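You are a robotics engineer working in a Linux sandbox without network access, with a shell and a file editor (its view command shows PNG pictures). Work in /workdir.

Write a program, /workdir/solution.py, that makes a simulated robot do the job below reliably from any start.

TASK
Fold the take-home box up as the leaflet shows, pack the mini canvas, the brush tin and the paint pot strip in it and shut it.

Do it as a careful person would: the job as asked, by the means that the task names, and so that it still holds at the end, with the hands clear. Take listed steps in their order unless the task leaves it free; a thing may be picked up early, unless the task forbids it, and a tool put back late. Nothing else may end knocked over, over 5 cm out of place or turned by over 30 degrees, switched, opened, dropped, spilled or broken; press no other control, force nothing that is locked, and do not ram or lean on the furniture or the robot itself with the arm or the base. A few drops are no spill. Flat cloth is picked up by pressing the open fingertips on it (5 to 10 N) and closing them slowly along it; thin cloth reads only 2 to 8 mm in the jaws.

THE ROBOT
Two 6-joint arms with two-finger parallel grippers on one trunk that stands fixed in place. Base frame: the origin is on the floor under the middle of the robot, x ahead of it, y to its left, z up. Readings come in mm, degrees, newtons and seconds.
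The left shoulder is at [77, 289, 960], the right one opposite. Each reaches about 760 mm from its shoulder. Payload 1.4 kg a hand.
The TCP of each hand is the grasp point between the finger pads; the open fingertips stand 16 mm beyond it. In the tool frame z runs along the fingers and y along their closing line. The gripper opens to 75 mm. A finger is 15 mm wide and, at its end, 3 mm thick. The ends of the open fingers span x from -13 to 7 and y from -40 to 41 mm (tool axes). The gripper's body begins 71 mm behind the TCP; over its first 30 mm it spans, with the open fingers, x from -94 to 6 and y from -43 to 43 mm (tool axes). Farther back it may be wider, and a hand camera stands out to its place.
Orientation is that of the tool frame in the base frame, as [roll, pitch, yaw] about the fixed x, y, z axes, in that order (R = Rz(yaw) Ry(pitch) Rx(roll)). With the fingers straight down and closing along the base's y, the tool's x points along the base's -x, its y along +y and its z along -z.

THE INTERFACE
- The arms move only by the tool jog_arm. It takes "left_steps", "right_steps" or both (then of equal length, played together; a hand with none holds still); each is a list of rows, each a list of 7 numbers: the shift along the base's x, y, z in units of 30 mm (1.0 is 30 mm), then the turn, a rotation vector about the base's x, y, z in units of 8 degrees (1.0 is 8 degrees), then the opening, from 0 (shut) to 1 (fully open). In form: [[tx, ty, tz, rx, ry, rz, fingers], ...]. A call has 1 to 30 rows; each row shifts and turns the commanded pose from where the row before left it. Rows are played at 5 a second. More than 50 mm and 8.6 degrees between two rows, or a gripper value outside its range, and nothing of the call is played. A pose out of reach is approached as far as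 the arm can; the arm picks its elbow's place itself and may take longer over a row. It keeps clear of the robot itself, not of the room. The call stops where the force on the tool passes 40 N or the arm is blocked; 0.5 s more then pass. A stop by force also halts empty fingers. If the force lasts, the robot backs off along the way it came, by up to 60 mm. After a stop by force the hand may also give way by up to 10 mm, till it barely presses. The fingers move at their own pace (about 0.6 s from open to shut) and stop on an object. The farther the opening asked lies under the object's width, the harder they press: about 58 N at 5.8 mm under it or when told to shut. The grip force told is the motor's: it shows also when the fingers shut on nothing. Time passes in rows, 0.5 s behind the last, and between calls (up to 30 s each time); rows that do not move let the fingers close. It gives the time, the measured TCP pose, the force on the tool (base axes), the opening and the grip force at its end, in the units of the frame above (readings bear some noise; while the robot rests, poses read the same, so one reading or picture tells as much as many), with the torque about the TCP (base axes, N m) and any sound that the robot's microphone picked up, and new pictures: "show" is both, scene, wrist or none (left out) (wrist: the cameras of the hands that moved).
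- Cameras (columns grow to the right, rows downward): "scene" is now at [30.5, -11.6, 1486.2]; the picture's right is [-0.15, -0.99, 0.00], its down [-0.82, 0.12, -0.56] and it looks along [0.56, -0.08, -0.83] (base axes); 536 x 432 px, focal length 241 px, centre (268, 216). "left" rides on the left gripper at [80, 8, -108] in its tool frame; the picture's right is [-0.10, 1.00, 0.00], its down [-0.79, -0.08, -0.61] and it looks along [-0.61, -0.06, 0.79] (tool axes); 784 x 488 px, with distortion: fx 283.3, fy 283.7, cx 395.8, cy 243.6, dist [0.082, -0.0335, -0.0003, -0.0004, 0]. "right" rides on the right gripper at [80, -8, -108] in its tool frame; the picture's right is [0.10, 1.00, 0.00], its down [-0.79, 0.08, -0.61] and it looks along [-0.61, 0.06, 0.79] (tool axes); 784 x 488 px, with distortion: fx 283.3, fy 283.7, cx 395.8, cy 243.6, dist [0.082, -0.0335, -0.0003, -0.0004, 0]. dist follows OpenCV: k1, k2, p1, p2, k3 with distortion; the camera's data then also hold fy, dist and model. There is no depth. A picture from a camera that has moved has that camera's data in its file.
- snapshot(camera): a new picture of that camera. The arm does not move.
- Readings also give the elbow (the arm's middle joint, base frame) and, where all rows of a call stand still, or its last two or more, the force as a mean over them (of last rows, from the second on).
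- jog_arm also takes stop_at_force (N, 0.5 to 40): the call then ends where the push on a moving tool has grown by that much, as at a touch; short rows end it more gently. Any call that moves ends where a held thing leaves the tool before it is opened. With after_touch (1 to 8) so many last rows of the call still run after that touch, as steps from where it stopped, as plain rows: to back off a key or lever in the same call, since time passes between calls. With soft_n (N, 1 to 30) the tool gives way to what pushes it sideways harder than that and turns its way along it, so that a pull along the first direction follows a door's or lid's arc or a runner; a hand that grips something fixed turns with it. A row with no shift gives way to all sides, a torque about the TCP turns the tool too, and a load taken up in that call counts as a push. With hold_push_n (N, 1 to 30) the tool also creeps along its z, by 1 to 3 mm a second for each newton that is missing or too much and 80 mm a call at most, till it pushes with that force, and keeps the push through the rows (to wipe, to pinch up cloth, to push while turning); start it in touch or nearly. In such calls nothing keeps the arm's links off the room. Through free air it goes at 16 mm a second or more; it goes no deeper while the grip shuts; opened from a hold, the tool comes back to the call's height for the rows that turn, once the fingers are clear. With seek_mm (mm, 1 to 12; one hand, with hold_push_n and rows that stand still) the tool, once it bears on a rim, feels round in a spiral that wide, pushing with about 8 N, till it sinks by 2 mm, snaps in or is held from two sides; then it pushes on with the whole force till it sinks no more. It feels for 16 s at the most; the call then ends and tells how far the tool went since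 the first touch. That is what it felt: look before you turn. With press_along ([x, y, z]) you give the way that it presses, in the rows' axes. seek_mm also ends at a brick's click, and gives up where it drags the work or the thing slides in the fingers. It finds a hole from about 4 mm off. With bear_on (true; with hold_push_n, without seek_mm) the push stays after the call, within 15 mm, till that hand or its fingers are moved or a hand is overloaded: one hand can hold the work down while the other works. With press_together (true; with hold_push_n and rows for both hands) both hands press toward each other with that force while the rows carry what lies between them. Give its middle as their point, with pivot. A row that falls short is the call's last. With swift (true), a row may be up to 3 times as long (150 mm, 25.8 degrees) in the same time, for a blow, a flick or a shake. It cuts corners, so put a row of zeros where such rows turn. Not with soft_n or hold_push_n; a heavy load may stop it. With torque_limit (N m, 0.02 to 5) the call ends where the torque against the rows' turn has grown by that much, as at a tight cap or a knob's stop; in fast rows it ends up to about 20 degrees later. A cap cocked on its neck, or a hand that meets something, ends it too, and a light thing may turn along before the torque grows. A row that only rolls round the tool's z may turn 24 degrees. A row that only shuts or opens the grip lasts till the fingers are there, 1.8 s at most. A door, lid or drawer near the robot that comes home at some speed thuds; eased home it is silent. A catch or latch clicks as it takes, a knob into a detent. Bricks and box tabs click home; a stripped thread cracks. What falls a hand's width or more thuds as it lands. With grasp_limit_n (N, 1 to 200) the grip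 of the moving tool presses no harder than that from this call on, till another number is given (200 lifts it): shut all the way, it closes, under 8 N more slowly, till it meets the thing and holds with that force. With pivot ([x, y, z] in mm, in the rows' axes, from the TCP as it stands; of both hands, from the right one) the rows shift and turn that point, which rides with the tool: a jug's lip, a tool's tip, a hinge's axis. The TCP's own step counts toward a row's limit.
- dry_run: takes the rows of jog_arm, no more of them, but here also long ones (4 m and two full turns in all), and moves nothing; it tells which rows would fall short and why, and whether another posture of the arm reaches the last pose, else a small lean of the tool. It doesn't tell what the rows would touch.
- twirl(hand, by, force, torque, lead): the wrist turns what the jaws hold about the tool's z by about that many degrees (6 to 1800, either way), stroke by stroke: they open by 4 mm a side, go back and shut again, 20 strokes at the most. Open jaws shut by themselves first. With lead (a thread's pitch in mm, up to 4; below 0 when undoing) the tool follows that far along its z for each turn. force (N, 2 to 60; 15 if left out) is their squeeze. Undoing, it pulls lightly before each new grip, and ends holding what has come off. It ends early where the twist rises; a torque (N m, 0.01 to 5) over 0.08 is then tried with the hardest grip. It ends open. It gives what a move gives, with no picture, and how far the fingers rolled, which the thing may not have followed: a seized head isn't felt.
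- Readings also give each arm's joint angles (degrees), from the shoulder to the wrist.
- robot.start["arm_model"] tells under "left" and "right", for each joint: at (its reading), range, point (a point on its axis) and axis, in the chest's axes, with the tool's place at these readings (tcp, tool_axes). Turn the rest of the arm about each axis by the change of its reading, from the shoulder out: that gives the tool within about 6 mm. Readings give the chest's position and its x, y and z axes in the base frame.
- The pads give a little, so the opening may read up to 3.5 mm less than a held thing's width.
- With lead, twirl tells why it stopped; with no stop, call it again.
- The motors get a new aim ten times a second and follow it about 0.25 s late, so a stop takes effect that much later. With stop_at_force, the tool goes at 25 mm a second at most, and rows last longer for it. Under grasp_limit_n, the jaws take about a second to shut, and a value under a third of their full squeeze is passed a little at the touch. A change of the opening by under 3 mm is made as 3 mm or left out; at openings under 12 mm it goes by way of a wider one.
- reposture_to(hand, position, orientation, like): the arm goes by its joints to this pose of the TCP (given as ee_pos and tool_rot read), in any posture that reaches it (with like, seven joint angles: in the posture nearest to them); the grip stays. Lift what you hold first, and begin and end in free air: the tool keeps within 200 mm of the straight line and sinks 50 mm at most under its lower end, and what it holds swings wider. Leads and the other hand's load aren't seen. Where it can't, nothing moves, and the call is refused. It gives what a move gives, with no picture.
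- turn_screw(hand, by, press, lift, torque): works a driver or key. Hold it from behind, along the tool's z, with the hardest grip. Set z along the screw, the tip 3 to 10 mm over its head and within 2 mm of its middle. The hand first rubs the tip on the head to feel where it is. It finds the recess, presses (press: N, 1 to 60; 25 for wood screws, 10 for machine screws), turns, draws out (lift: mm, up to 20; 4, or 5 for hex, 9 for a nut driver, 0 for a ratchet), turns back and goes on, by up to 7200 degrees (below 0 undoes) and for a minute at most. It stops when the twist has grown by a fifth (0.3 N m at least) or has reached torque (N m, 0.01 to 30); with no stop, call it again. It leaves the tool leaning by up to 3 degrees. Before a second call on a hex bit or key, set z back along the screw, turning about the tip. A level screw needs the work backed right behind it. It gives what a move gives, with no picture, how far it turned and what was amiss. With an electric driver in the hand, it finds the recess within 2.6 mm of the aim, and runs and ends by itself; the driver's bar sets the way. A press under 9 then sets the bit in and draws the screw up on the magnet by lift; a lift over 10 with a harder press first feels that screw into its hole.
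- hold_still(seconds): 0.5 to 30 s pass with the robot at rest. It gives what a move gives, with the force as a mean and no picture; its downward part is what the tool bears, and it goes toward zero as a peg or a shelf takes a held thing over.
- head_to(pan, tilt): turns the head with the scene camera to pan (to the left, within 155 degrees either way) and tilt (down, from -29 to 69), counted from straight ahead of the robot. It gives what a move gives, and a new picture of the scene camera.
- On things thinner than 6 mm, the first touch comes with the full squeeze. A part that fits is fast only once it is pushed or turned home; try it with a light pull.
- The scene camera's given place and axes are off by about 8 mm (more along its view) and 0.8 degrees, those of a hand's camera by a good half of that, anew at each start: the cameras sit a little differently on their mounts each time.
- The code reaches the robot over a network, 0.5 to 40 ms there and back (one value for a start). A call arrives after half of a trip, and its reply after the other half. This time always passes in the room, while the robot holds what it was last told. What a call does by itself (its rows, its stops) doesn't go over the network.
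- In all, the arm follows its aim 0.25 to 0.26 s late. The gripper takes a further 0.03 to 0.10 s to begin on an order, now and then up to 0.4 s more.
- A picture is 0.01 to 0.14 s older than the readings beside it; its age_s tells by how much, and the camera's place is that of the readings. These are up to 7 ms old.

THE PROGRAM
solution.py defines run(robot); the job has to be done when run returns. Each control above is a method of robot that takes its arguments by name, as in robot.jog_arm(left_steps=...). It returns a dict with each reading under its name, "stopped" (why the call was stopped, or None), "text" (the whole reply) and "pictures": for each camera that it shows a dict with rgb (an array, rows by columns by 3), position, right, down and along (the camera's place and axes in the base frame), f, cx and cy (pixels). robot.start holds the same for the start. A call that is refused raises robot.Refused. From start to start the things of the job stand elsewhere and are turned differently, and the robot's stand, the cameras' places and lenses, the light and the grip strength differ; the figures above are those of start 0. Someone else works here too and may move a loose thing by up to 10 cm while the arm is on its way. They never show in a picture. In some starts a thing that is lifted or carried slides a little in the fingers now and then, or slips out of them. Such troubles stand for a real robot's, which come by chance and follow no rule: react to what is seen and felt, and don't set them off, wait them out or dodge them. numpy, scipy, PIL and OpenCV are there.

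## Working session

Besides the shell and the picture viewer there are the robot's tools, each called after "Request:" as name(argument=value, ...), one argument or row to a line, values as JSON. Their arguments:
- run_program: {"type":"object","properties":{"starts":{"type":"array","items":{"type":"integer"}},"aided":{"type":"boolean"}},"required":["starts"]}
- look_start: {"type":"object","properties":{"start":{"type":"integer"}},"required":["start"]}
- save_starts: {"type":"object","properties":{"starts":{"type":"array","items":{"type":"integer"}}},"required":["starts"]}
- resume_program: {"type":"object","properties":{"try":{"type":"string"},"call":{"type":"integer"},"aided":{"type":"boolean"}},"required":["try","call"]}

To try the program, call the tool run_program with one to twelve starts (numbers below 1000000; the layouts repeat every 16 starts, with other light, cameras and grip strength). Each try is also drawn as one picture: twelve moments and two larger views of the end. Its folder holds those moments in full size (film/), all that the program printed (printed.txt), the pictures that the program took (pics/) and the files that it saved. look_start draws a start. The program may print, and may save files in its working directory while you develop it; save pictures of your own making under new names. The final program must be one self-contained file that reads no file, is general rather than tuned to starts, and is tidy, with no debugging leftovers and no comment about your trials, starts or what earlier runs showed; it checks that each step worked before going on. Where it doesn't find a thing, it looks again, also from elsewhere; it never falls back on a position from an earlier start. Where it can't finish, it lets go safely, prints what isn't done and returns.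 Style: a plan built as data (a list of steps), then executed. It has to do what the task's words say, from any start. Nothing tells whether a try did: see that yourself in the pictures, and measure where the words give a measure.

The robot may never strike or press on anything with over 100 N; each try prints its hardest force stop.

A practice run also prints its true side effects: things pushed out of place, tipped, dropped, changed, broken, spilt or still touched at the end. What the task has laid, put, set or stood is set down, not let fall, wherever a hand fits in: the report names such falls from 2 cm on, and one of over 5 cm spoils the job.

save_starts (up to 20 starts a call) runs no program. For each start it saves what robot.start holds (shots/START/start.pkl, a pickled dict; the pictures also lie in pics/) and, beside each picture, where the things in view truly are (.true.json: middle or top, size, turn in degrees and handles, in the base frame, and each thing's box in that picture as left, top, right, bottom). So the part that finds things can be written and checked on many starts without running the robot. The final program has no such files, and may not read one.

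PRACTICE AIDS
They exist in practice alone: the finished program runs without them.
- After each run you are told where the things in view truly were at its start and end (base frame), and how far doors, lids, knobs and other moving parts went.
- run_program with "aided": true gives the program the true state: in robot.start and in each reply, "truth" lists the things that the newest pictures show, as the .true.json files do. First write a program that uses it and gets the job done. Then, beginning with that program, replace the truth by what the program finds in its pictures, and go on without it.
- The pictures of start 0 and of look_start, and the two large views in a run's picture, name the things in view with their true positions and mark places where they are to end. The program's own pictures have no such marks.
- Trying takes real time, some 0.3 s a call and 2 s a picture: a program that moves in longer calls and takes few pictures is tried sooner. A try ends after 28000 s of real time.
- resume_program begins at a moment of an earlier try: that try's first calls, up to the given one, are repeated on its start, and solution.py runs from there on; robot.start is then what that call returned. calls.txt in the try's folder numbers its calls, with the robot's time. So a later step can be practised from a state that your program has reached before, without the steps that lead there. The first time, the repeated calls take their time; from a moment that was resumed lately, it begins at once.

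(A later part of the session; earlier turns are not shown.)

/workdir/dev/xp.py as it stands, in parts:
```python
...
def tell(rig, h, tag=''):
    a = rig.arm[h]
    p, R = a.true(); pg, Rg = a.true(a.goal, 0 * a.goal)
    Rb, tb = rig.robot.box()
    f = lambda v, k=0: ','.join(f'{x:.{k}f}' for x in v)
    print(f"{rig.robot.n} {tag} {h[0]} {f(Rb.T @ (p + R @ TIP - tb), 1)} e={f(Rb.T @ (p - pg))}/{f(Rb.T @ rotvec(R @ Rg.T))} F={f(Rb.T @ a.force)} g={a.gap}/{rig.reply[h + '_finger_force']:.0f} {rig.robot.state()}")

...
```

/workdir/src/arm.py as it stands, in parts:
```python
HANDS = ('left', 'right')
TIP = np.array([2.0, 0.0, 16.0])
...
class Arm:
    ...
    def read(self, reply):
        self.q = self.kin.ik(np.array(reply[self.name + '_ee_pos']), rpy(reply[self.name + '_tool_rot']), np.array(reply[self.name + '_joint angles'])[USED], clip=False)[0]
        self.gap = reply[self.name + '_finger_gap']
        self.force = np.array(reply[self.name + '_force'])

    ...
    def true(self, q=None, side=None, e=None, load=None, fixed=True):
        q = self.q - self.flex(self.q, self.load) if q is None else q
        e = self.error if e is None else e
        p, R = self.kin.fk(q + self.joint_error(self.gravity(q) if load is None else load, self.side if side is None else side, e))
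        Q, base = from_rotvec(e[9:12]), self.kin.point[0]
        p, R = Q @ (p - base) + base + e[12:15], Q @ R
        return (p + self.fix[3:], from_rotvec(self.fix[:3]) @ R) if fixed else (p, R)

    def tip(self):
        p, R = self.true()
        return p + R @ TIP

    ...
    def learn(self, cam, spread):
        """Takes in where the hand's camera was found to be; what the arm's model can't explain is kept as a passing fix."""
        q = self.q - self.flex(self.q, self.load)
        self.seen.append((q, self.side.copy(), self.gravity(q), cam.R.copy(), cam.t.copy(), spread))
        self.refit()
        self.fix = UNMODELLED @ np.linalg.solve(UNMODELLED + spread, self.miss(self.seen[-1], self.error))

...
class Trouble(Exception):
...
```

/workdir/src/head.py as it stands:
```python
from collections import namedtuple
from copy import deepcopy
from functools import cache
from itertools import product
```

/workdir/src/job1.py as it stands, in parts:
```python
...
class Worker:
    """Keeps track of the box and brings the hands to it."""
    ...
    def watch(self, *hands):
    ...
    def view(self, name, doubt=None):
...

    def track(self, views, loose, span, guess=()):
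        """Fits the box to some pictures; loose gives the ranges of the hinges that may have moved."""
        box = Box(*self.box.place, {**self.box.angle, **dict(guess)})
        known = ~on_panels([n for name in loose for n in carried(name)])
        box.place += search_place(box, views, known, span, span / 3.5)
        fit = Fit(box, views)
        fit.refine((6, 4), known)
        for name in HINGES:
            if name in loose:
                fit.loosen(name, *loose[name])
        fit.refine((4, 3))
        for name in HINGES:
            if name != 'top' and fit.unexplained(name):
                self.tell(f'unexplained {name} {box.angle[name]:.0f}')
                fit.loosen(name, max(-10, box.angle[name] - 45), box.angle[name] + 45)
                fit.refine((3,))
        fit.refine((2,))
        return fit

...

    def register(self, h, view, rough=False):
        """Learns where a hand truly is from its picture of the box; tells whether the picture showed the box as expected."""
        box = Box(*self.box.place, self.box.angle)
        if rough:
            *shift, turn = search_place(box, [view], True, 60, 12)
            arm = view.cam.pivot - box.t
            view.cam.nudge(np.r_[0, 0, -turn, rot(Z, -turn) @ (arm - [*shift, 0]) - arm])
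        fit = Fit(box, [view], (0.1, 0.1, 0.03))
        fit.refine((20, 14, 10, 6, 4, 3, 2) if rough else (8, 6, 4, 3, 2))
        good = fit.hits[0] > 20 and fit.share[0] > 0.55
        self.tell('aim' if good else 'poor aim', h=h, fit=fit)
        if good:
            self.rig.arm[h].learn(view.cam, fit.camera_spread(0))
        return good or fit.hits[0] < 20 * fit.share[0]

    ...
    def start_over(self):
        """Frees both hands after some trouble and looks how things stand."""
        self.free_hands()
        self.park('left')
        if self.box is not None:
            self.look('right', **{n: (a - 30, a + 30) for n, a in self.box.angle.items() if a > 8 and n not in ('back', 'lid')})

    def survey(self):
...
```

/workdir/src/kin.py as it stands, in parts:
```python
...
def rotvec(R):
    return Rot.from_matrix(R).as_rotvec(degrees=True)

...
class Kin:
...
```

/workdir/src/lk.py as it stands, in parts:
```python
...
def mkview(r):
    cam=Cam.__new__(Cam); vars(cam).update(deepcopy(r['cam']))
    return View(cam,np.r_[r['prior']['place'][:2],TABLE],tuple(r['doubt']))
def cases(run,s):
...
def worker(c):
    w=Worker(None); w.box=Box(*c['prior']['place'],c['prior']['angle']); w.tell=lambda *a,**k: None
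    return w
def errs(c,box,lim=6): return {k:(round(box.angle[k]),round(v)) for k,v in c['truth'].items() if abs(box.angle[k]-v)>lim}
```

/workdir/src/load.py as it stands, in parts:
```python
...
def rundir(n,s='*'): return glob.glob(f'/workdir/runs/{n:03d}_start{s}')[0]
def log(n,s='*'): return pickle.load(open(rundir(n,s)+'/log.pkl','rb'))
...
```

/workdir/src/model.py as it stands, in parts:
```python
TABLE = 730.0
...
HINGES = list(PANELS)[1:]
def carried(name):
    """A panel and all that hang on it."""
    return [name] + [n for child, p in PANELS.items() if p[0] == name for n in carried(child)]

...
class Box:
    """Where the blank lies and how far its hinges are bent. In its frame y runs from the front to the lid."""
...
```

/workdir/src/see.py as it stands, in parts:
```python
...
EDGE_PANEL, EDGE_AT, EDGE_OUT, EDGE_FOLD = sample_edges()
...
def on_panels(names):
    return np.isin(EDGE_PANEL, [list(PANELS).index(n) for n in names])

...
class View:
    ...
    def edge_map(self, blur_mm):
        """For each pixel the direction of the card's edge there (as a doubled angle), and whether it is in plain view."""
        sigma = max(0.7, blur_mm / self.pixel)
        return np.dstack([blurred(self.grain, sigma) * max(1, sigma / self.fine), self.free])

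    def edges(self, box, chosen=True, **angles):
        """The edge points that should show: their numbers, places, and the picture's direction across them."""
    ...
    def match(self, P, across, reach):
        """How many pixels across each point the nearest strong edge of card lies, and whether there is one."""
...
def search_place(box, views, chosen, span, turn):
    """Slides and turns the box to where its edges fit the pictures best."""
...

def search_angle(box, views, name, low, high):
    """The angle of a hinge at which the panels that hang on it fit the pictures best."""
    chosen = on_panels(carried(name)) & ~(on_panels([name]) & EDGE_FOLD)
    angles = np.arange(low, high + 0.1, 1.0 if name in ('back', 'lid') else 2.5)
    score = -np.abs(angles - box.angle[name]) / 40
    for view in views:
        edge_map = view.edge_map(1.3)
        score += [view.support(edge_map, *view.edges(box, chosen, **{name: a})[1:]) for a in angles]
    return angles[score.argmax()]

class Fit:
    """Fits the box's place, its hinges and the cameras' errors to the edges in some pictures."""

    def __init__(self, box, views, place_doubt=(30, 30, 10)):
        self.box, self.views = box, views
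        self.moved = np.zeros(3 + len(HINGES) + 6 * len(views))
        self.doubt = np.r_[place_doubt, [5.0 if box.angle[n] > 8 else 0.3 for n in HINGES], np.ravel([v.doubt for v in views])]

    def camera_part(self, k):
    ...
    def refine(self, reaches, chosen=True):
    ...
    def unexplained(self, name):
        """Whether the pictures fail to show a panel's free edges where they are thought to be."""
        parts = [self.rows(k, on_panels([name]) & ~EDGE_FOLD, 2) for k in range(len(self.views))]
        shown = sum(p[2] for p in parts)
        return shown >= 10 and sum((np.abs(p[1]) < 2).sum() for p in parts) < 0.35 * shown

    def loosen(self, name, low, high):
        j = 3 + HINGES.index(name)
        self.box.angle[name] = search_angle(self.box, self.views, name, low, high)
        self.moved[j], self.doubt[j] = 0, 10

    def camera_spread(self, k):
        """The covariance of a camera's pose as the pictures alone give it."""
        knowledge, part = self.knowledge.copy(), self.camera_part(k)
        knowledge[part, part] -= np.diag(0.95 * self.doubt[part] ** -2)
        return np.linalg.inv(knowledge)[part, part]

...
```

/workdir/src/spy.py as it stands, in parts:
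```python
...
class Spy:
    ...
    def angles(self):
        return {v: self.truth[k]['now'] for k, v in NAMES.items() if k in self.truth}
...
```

```bash
cd /workdir/src; cat > t3.py <<'E'
exec(open('head.py').read()); exec(open('load.py').read())
import re
for s in (3,6,9,14):
    L={d['n']:d for d in log(79,s)}; txt=open(rundir(79,s)+'/log.txt').read().split('\n')
    for i,l in enumerate(txt):
        m=re.match(r'(\d+) stroke (\w+) from (-?\d+)',l)
        if m and int(m[3])<15:
            top=next(t for t in txt[i:] if ' top r' in t)
            n=next(k for k in range(int(m[1])+1,int(m[1])+20) if L[k]['kw'].get('grasp_limit_n')==22)
            out=f'{s} {m[2]}'
            for k in (n-1,n):
                d=L[k]; A=d['arms']['right']; box=Box(*d['box'][0])
                a=Arm.__new__(Arm); a.kin=Kin(pickle.load(open(f'/workdir/shots/{s}/start.pkl','rb')),'right'); vars(a).update(A)
                p,R=a.true(); pg,Rg=a.true(a.goal,0*a.goal); f=lambda v,k=0: ','.join(f'{x:.{k}f}' for x in v)
                out+=f" | e={f(box.R.T@(p+R@TIP-pg-Rg@TIP))}/{f(box.R.T@rotvec(R@Rg.T),1)} F={f(box.R.T@d['right_force'])} M={f(box.R.T@d['right_moment']*1000)} g={a.gap}/{d['right_finger_force']:.0f}"
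            print(out,'->',re.search(r'g=\S+',top)[0],(re.search(m[2]+r'=\S+',top) or ['-'])[0])
E
python3 t3.py
```

```text
3 sideF | e=-1,1,-0/-0.1,-0.1,-0.3 F=-3,-1,-1 M=40,10,20 g=66.0/0 | e=0,2,7/0.1,0.1,-0.2 F=-2,1,21 M=81,-540,-10 g=66.0/19 -> g=44.9/0 -
3 sideF | e=-4,-2,68/-0.2,0.2,0.2 F=0,0,2 M=10,-0,40 g=66.7/0 | e=-1,1,7/0.2,0.3,-0.0 F=-1,1,21 M=43,-491,-50 g=66.7/19 -> g=48.5/16 sideF=56
3 sideF | e=-1,0,-4/0.0,0.1,-0.0 F=-3,-2,-1 M=20,50,60 g=66.0/0 | e=2,2,7/0.5,-0.5,-0.1 F=0,2,21 M=19,-450,-20 g=66.0/20 -> g=47.6/9 sideF=70
3 sideN | e=0,-0,69/-0.3,0.2,-0.6 F=0,-0,2 M=12,-60,-30 g=66.0/0 | e=-1,0,7/0.2,0.1,0.0 F=1,-1,19 M=29,371,-90 g=66.0/12 -> g=48.7/10 sideN=47
3 wingF | e=0,6,-3/1.3,1.9,-0.5 F=3,1,2 M=20,-0,10 g=56.0/0 | e=0,5,2/1.3,1.6,-0.1 F=0,2,23 M=-95,-509,-100 g=56.0/20 -> g=35.0/0 -
3 wingF | e=10,7,-3/1.0,-0.4,-0.6 F=2,-0,7 M=-31,140,20 g=55.8/0 | e=8,5,5/1.1,-0.3,-0.2 F=3,1,26 M=25,500,-20 g=55.8/0 -> g=36.2/0 -
3 wingF | e=13,3,-2/-0.4,-3.9,-0.8 F=-2,0,2 M=-22,59,-40 g=55.7/0 | e=11,1,6/0.2,-2.8,-0.2 F=3,-1,24 M=-91,547,10 g=55.8/0 -> g=37.4/0 -
3 wingF | e=13,1,-3/-0.1,-2.6,0.3 F=1,-1,-0 M=-47,-63,0 g=55.8/0 | e=-4,2,8/0.4,0.6,0.3 F=0,-1,4 M=-30,189,40 g=56.0/0 -> g=55.9/0 -
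3 wingF | e=-5,0,68/-0.2,1.3,-0.5 F=2,-1,1 M=-58,-34,-70 g=56.0/0 | e=-2,2,7/0.2,1.1,-0.3 F=1,-1,19 M=63,-377,-90 g=56.0/19 -> g=40.3/16 wingF=59
3 wingN | e=0,-5,-2/-1.1,0.0,0.3 F=-0,-0,-2 M=-30,20,-30 g=56.0/0 | e=-5,0,6/0.3,0.6,0.0 F=3,-0,14 M=4,370,50 g=56.0/13 -> g=38.9/13 wingN=60
3 flap | e=3,5,-2/-0.2,-0.1,-0.6 F=-2,0,-1 M=41,-69,20 g=57.8/0 | e=-1,0,7/-0.2,0.2,0.1 F=-1,3,21 M=-399,-86,-30 g=57.8/19 -> g=36.9/0 flap=14
3 flap | e=3,3,-2/-0.7,-0.1,-0.6 F=-2,1,-2 M=-50,20,20 g=57.8/0 | e=1,-1,5/-0.1,-0.1,0.1 F=-0,2,21 M=-390,-43,-70 g=57.8/18 -> g=37.2/3 flap=75
6 sideF | e=0,-1,1/-0.4,0.2,0.2 F=3,2,1 M=-11,9,40 g=66.7/0 | e=0,-0,10/0.2,0.3,-0.3 F=-0,0,21 M=48,-458,-30 g=66.7/19 -> g=47.7/15 sideF=57
6 sideF | e=5,-3,-3/0.1,-1.4,-0.1 F=-4,-1,-1 M=-18,-31,10 g=66.0/0 | e=-2,-1,5/-0.3,0.6,0.0 F=-3,-2,22 M=118,-504,-100 g=66.0/18 -> g=46.6/9 sideF=72
6 sideN | e=-0,2,-1/0.0,-0.0,0.1 F=1,3,0 M=-58,-33,10 g=66.0/0 | e=-1,1,5/0.2,0.3,0.2 F=1,-1,20 M=24,332,-60 g=66.0/17 -> g=48.4/12 sideN=48
9 sideF | e=-3,-1,3/0.0,0.4,0.1 F=1,2,0 M=7,-31,50 g=66.0/0 | e=-3,0,8/0.1,0.7,0.0 F=-5,-0,19 M=114,-512,30 g=66.0/18 -> g=45.2/0 sideF=5
9 sideF | e=-1,0,2/0.1,-0.0,-0.2 F=-0,1,1 M=29,-13,-10 g=66.0/0 | e=-5,-0,9/0.0,0.9,-0.1 F=-5,0,19 M=137,-536,-60 g=66.0/18 -> g=47.9/16 sideF=64
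14 sideF | e=-1,-0,1/-0.3,0.3,0.1 F=4,3,1 M=30,60,30 g=65.8/0 | e=-1,0,10/0.1,0.6,0.1 F=1,0,20 M=117,-441,10 g=65.8/19 -> g=44.7/0 sideF=7
14 sideF | e=-0,-1,-3/0.1,-0.3,-0.0 F=-5,-1,-1 M=40,-30,60 g=66.0/0 | e=-2,0,6/0.3,0.4,-0.0 F=-3,1,20 M=40,-460,50 g=66.0/21 -> g=47.0/12 sideF=69
14 sideN | e=-1,2,1/0.0,0.5,0.1 F=2,1,1 M=40,11,70 g=66.0/0 | e=-3,-2,8/-0.4,0.3,0.1 F=-1,-1,13 M=-55,369,-30 g=66.0/14 -> g=48.0/12 sideN=48
14 wingF | e=-0,4,-1/1.1,1.0,0.1 F=2,-1,1 M=31,29,-40 g=56.0/0 | e=-1,1,4/0.1,1.1,0.0 F=-2,-1,21 M=84,-473,-80 g=56.0/20 -> g=36.7/0 wingF=14
14 wingN | e=7,5,-5/1.6,-1.9,-0.4 F=-1,-0,-1 M=52,-26,-60 g=56.0/0 | e=4,1,0/0.6,-1.3,-0.0 F=0,-1,2 M=81,-14,-20 g=56.0/0 -> g=35.1/0 -
```

```bash
cd /workdir/src; sed -i "s/vars(a).update(A)/vars(a).update(A); a.name='right'; a.read(d)/; s/for k in (n-1,n):/for k in (n-1,n,n+1):/; s/ F={f(box.R.T@d\['right_force'\])} M={f(box.R.T@d\['right_moment'\]\*1000)}/ F={d['right_force'][2]:.0f} M={(box.R.T@d['right_moment']*1000)[int(m[2]!='flap')]:.0f}/; s/{f(box.R.T@rotvec(R@Rg.T),1)}/{(box.R.T@rotvec(R@Rg.T))[int(m[2]!='flap')]:.1f}/; s/'->',re.search(r'g=\\\\S+',top)\[0\],/'->',/" t3.py; python3 t3.py
```

```text
3 sideF | e=1,1,-2/-0.2 F=-1 M=10 g=66.0/0 | e=-3,0,1/0.8 F=21 M=-540 g=53.3/19 | e=10,3,-7/-2.2 F=16 M=-100 g=44.9/0 -> -
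3 sideF | e=-0,0,-0/0.1 F=2 M=-0 g=66.7/0 | e=-4,-0,1/1.0 F=21 M=-491 g=51.6/19 | e=12,2,-3/-1.7 F=23 M=-457 g=48.5/16 -> sideF=56
3 sideF | e=3,2,-2/-0.8 F=-1 M=50 g=66.0/0 | e=-3,1,1/1.0 F=21 M=-450 g=49.7/20 | e=9,3,-4/-1.4 F=19 M=-310 g=47.6/9 -> sideF=70
3 sideN | e=-0,-0,1/-0.1 F=2 M=-60 g=66.0/0 | e=4,-0,0/-0.5 F=19 M=371 g=49.3/12 | e=1,-1,-1/-0.1 F=14 M=251 g=48.7/10 -> sideN=47
3 wingF | e=2,4,-5/1.3 F=2 M=-0 g=56.0/0 | e=0,5,-0/1.4 F=23 M=-509 g=46.7/20 | e=6,2,-5/1.1 F=16 M=-11 g=35.0/0 -> -
3 wingF | e=9,4,-3/-0.5 F=7 M=140 g=55.8/0 | e=-1,5,1/1.6 F=26 M=500 g=35.9/0 | e=-2,4,2/3.5 F=2 M=-20 g=36.1/0 -> -
3 wingF | e=12,-0,-1/-3.1 F=2 M=59 g=55.8/0 | e=5,1,1/-1.4 F=24 M=547 g=37.2/0 | e=2,1,-0/-0.2 F=2 M=-101 g=37.4/0 -> -
3 wingF | e=-2,1,-1/0.2 F=-0 M=-63 g=56.0/0 | e=-3,1,1/0.3 F=4 M=189 g=55.9/0 | e=0,-0,0/-0.1 F=0 M=90 g=55.9/0 -> -
3 wingF | e=-1,0,-0/0.8 F=1 M=-34 g=56.0/0 | e=-3,0,-1/0.6 F=19 M=-377 g=43.3/19 | e=9,0,-4/-1.0 F=15 M=-233 g=40.3/16 -> wingF=59
3 wingN | e=-3,-1,-0/0.3 F=-2 M=20 g=56.0/0 | e=5,-1,-1/-0.6 F=14 M=370 g=39.0/13 | e=3,-2,1/-0.6 F=14 M=111 g=38.9/13 -> wingN=60
3 flap | e=-1,-0,-1/-0.4 F=-1 M=41 g=57.8/0 | e=-3,1,0/0.2 F=21 M=-399 g=45.8/19 | e=-27,-9,-4/-2.6 F=17 M=-375 g=36.9/0 -> flap=14
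3 flap | e=1,-1,-2/-0.3 F=-2 M=-50 g=57.8/0 | e=-1,1,0/0.4 F=21 M=-390 g=41.9/18 | e=-3,-4,2/0.3 F=4 M=-200 g=37.3/4 -> flap=75
6 sideF | e=1,-1,2/0.1 F=1 M=9 g=66.7/0 | e=-1,-1,1/0.6 F=21 M=-458 g=53.0/19 | e=12,3,-4/-1.3 F=20 M=-408 g=47.7/15 -> sideF=57
6 sideF | e=-1,-1,-3/0.3 F=-1 M=-31 g=66.0/0 | e=-2,-1,1/0.7 F=22 M=-504 g=50.8/18 | e=4,1,-2/0.3 F=17 M=-202 g=46.6/9 -> sideF=72
6 sideN | e=-0,1,-1/0.1 F=0 M=-33 g=66.0/0 | e=6,2,1/-0.5 F=20 M=332 g=49.1/17 | e=3,1,-1/-0.7 F=15 M=243 g=48.4/12 -> sideN=48
9 sideF | e=-1,-0,0/0.2 F=0 M=-31 g=66.0/0 | e=-4,-2,-3/0.8 F=19 M=-512 g=53.0/18 | e=14,4,-5/-1.9 F=21 M=-352 g=45.2/0 -> sideF=5
9 sideF | e=-3,-1,2/0.4 F=1 M=-13 g=66.0/0 | e=-4,-2,-3/0.9 F=19 M=-536 g=52.4/18 | e=12,4,-3/-1.7 F=23 M=-528 g=47.9/16 -> sideF=64
14 sideF | e=0,-0,1/0.2 F=1 M=60 g=65.8/0 | e=-3,-2,-0/0.7 F=20 M=-441 g=51.6/19 | e=14,2,-6/-2.3 F=20 M=-300 g=44.7/0 -> sideF=7
14 sideF | e=1,-0,-4/-0.2 F=-1 M=-30 g=66.0/0 | e=-4,-2,-1/0.9 F=20 M=-460 g=49.9/21 | e=15,2,-2/-0.9 F=23 M=-560 g=47.0/12 -> sideF=69
14 sideN | e=-1,-0,2/0.0 F=1 M=11 g=66.0/0 | e=6,2,-1/-0.9 F=13 M=369 g=48.2/14 | e=2,3,-2/-0.4 F=13 M=280 g=48.0/12 -> sideN=48
14 wingF | e=1,-1,-4/0.7 F=1 M=29 g=56.0/0 | e=-1,-1,-3/1.0 F=21 M=-473 g=47.0/20 | e=6,-1,-2/0.2 F=19 M=-190 g=36.7/0 -> wingF=14
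14 wingN | e=6,0,-6/-1.7 F=-1 M=-26 g=56.0/0 | e=49,-21,-24/-9.2 F=2 M=-14 g=36.0/0 | e=9,-18,-20/-1.4 F=9 M=174 g=35.1/0 -> -
```

```bash
cd /workdir/src; python3 - <<'E'
s=open('see.py').read()
a=s.index("def search_angle("); b=s.index("class Fit:")
s=s[:a]+'''def search_angles(box, views, ranges, step):
    """The angles of some hinges at which the panels that hang on them fit the pictures best."""
    first = next(iter(ranges))
    chosen = on_panels(carried(first)) & ~(on_panels([first]) & EDGE_FOLD) if len(ranges) == 1 else True
    maps = [view.edge_map(max(1.3, step / 2.5)) for view in views]

    def score(angles):
        support = sum(view.support(edge_map, *view.edges(box, chosen, **angles)[1:]) for view, edge_map in zip(views, maps))
        return support - sum(abs(a - box.angle[name]) for name, a in angles.items()) / 40

    return max((dict(zip(ranges, a)) for a in product(*(np.arange(low, high + 0.1, step) for low, high in ranges.values()))), key=score)

'''+s[b:]
s=s.replace("""        self.box.angle[name] = search_angle(self.box, self.views, name, low, high)
""","""        self.box.angle.update(search_angles(self.box, self.views, {name: (low, high)}, 1.0 if name in ('back', 'lid') else 2.5))
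""")
open('see.py','w').write(s)
s=open('job1.py').read()
a=s.index("    def track(self"); b=s.index("    def register(self")
s=s[:a]+'''    def track(self, views, loose, span):
        """Fits the box to some pictures; loose gives the ranges of the hinges that may have moved."""
        box, loose = Box(*self.box.place, self.box.angle), dict(loose)
        known = ~on_panels([n for name in loose for n in carried(name)])
        box.place += search_place(box, views, known, span, span / 3.5)
        fit = Fit(box, views)
        fit.refine((6, 4), known)
        for chain in (('front', 'inner'), ('back', 'lid')):
            if set(chain) <= set(loose):
                box.angle.update(search_angles(box, views, {name: loose[name] for name in chain}, 7.5))
                loose.update({name: (box.angle[name] - 10, box.angle[name] + 10) for name in chain})
        for name in HINGES:
            if name in loose:
                fit.loosen(name, *loose[name])
        fit.refine((4, 3))
        for name in HINGES:
            if name not in ('top', 'back') and name not in self.fast() and fit.unexplained(name):
                self.tell(f'unexplained {name} {box.angle[name]:.0f}')
                fit.loosen(name, max(-10, box.angle[name] - 40), min(110, box.angle[name] + 40))
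                fit.refine((3,))
        fit.refine((2,))
        box.angle.update(self.fast())
        return fit

    def fast(self):
        """The hinges that the tabs hold, once these have clicked."""
        return dict.fromkeys(('front', 'top', 'inner', 'sideN', 'sideF', 'fearN', 'fearF'), 89.5) if self.rig.clicks >= 2 else {}

    def look(self, *hands, **loose):
        """Finds the box afresh with the head's camera and the hands'; a free hand looks from where it is and from above."""
        self.box.angle.update(self.fast())
        close = [self.view(h) for h in hands if loose and h not in self.busy and self.rig.arm[h].tip()[2] < TABLE + 125]
        for attempt in range(3):
            self.watch(*[h for h in hands if h not in self.busy])
            views = [self.view(name) for name in (*hands, 'scene')] + close
            for span in (30, 120):
                fit = self.track(deepcopy(views), loose, span)
                if fit.hits.sum() > 70 and np.average(fit.share, weights=fit.hits / (fit.share + 0.01) + 1) > 0.6 - 0.05 * attempt:
                    self.box = fit.box
                    for k, h in enumerate(hands):
                        if fit.share[k] > 0.6 and h not in self.busy:
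                            self.rig.arm[h].learn(fit.views[k].cam, fit.camera_spread(k))
                    self.tell('look', fit=fit)
                    return
                self.tell(f'poor {span}', fit=fit)
            hands, close, loose = HANDS, [], {**self.bent_ones(), **loose}
        raise Trouble('the box is not to be seen')

    def bent_ones(self):
        return {name: (a - 25, min(a + 25, 110)) for name, a in self.box.angle.items() if a > 8 and name != 'top' and name not in self.fast()}

'''+s[b:]
s=s.replace("""            self.look('right', **{n: (a - 30, a + 30) for n, a in self.box.angle.items() if a > 8 and n not in ('back', 'lid')})
""","""            self.look('right', **self.bent_ones())
""")
open('job1.py','w').write(s)
s=open('lk.py').read()
s=s.replace("w=Worker(None);","w=Worker(type('R',(),dict(clicks=0)));")
open('lk.py','w').write(s)
E
cat > t3.py <<'E'
exec(open('lk.py').read())
from multiprocessing import Pool
def one(s):
    out=[]
    for c in cases(79,s):
        k=dict(c['k'])
        if c['id'][1:]>(14,660) or 'front' not in k: continue
        w=worker(c); w.box.angle.update(top=48 if 'guesses' in k else w.box.angle['top'])
        if 'guesses' in k: k=dict(front=(0,97),inner=(0,135)); w.box.angle.update(sideN=85,sideF=85,fearN=88,fearF=88,front=88,inner=130)
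        elif k['top'][1]>50: k=dict(top=(0,90)); w.box.angle.update(front=0,inner=1)
        else: continue
        for vs in (c['views'],c['views']+[c['next']]*(c['next'] is not None)):
            t=time.time(); a=w.track([mkview(v) for v in vs],k,30); A=a.box.angle; T=c['truth']
            out.append(f"{c['id'][1:]} {len(vs)} front {A['front']:.0f}/{T['front']:.0f} sum {A['top']+A['inner']:.0f}/{T['top']+T['inner']:.0f} { {n:v for n,v in errs(c,a.box,8).items() if n not in ('front','top','inner')} } {np.round(100*a.share)} {time.time()-t:.1f}s")
    return '\n'.join(out)
print('\n'.join(Pool(2).map(one,(3,6,14))))
E
OMP_NUM_THREADS=1 python3 t3.py
```

```text
(3, 371) 2 front 0/0 sum 40/43 {} [92. 85.] 0.4s
(3, 371) 3 front 0/0 sum 42/43 {} [92. 82. 89.] 0.6s
(3, 441) 2 front 89/90 sum 177/179 {} [93. 80.] 1.4s
(3, 441) 3 front 87/90 sum 180/179 {} [85. 81. 80.] 2.2s
(3, 477) 2 front 86/90 sum 175/179 {} [84. 76.] 1.4s
(3, 477) 3 front 85/90 sum 175/179 {} [83. 77. 82.] 2.2s
(6, 321) 2 front 0/0 sum 34/38 {} [93. 83.] 0.4s
(6, 321) 3 front 0/0 sum 38/38 {} [93. 82. 88.] 0.6s
(6, 382) 2 front 0/0 sum 39/43 {} [93. 81.] 0.3s
(6, 382) 3 front 0/0 sum 41/43 {} [93. 81. 88.] 0.5s
(6, 453) 2 front 51/52 sum 112/109 {'fearN': (95, 84)} [84. 77.] 1.4s
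(6, 453) 3 front 53/52 sum 109/109 {'fearN': (94, 84)} [81. 79. 74.] 2.1s
(6, 491) 2 front 52/52 sum 112/109 {'fearN': (95, 85), 'fearF': (102, 86)} [85. 78.] 1.5s
(6, 491) 2 front 52/52 sum 112/109 {'fearN': (95, 85), 'fearF': (102, 86)} [85. 78.] 1.5s
(6, 526) 2 front 38/34 sum 89/175 {'sideN': (84, 72), 'fearN': (92, 100), 'fearF': (87, 102)} [80. 68.] 1.5s
(6, 526) 3 front 39/34 sum 88/175 {'sideN': (83, 72), 'fearN': (88, 100), 'fearF': (88, 102)} [79. 68. 77.] 2.2s
(6, 559) 2 front 28/30 sum 176/174 {'sideN': (84, 70)} [78. 77.] 1.4s
(6, 559) 3 front 28/30 sum 176/174 {'sideN': (83, 70)} [78. 78. 72.] 2.2s
(6, 595) 2 front 73/28 sum 175/113 {'sideN': (83, 70)} [84. 76.] 1.5s
(6, 595) 2 front 73/28 sum 175/113 {'sideN': (83, 70)} [84. 76.] 1.5s
(14, 464) 2 front 0/0 sum 38/39 {} [91. 89.] 0.3s
(14, 464) 3 front 0/0 sum 39/39 {} [90. 89. 86.] 0.5s
(14, 535) 2 front 90/90 sum 177/179 {} [84. 79.] 1.5s
(14, 535) 3 front 90/90 sum 176/179 {} [83. 79. 89.] 2.2s
```

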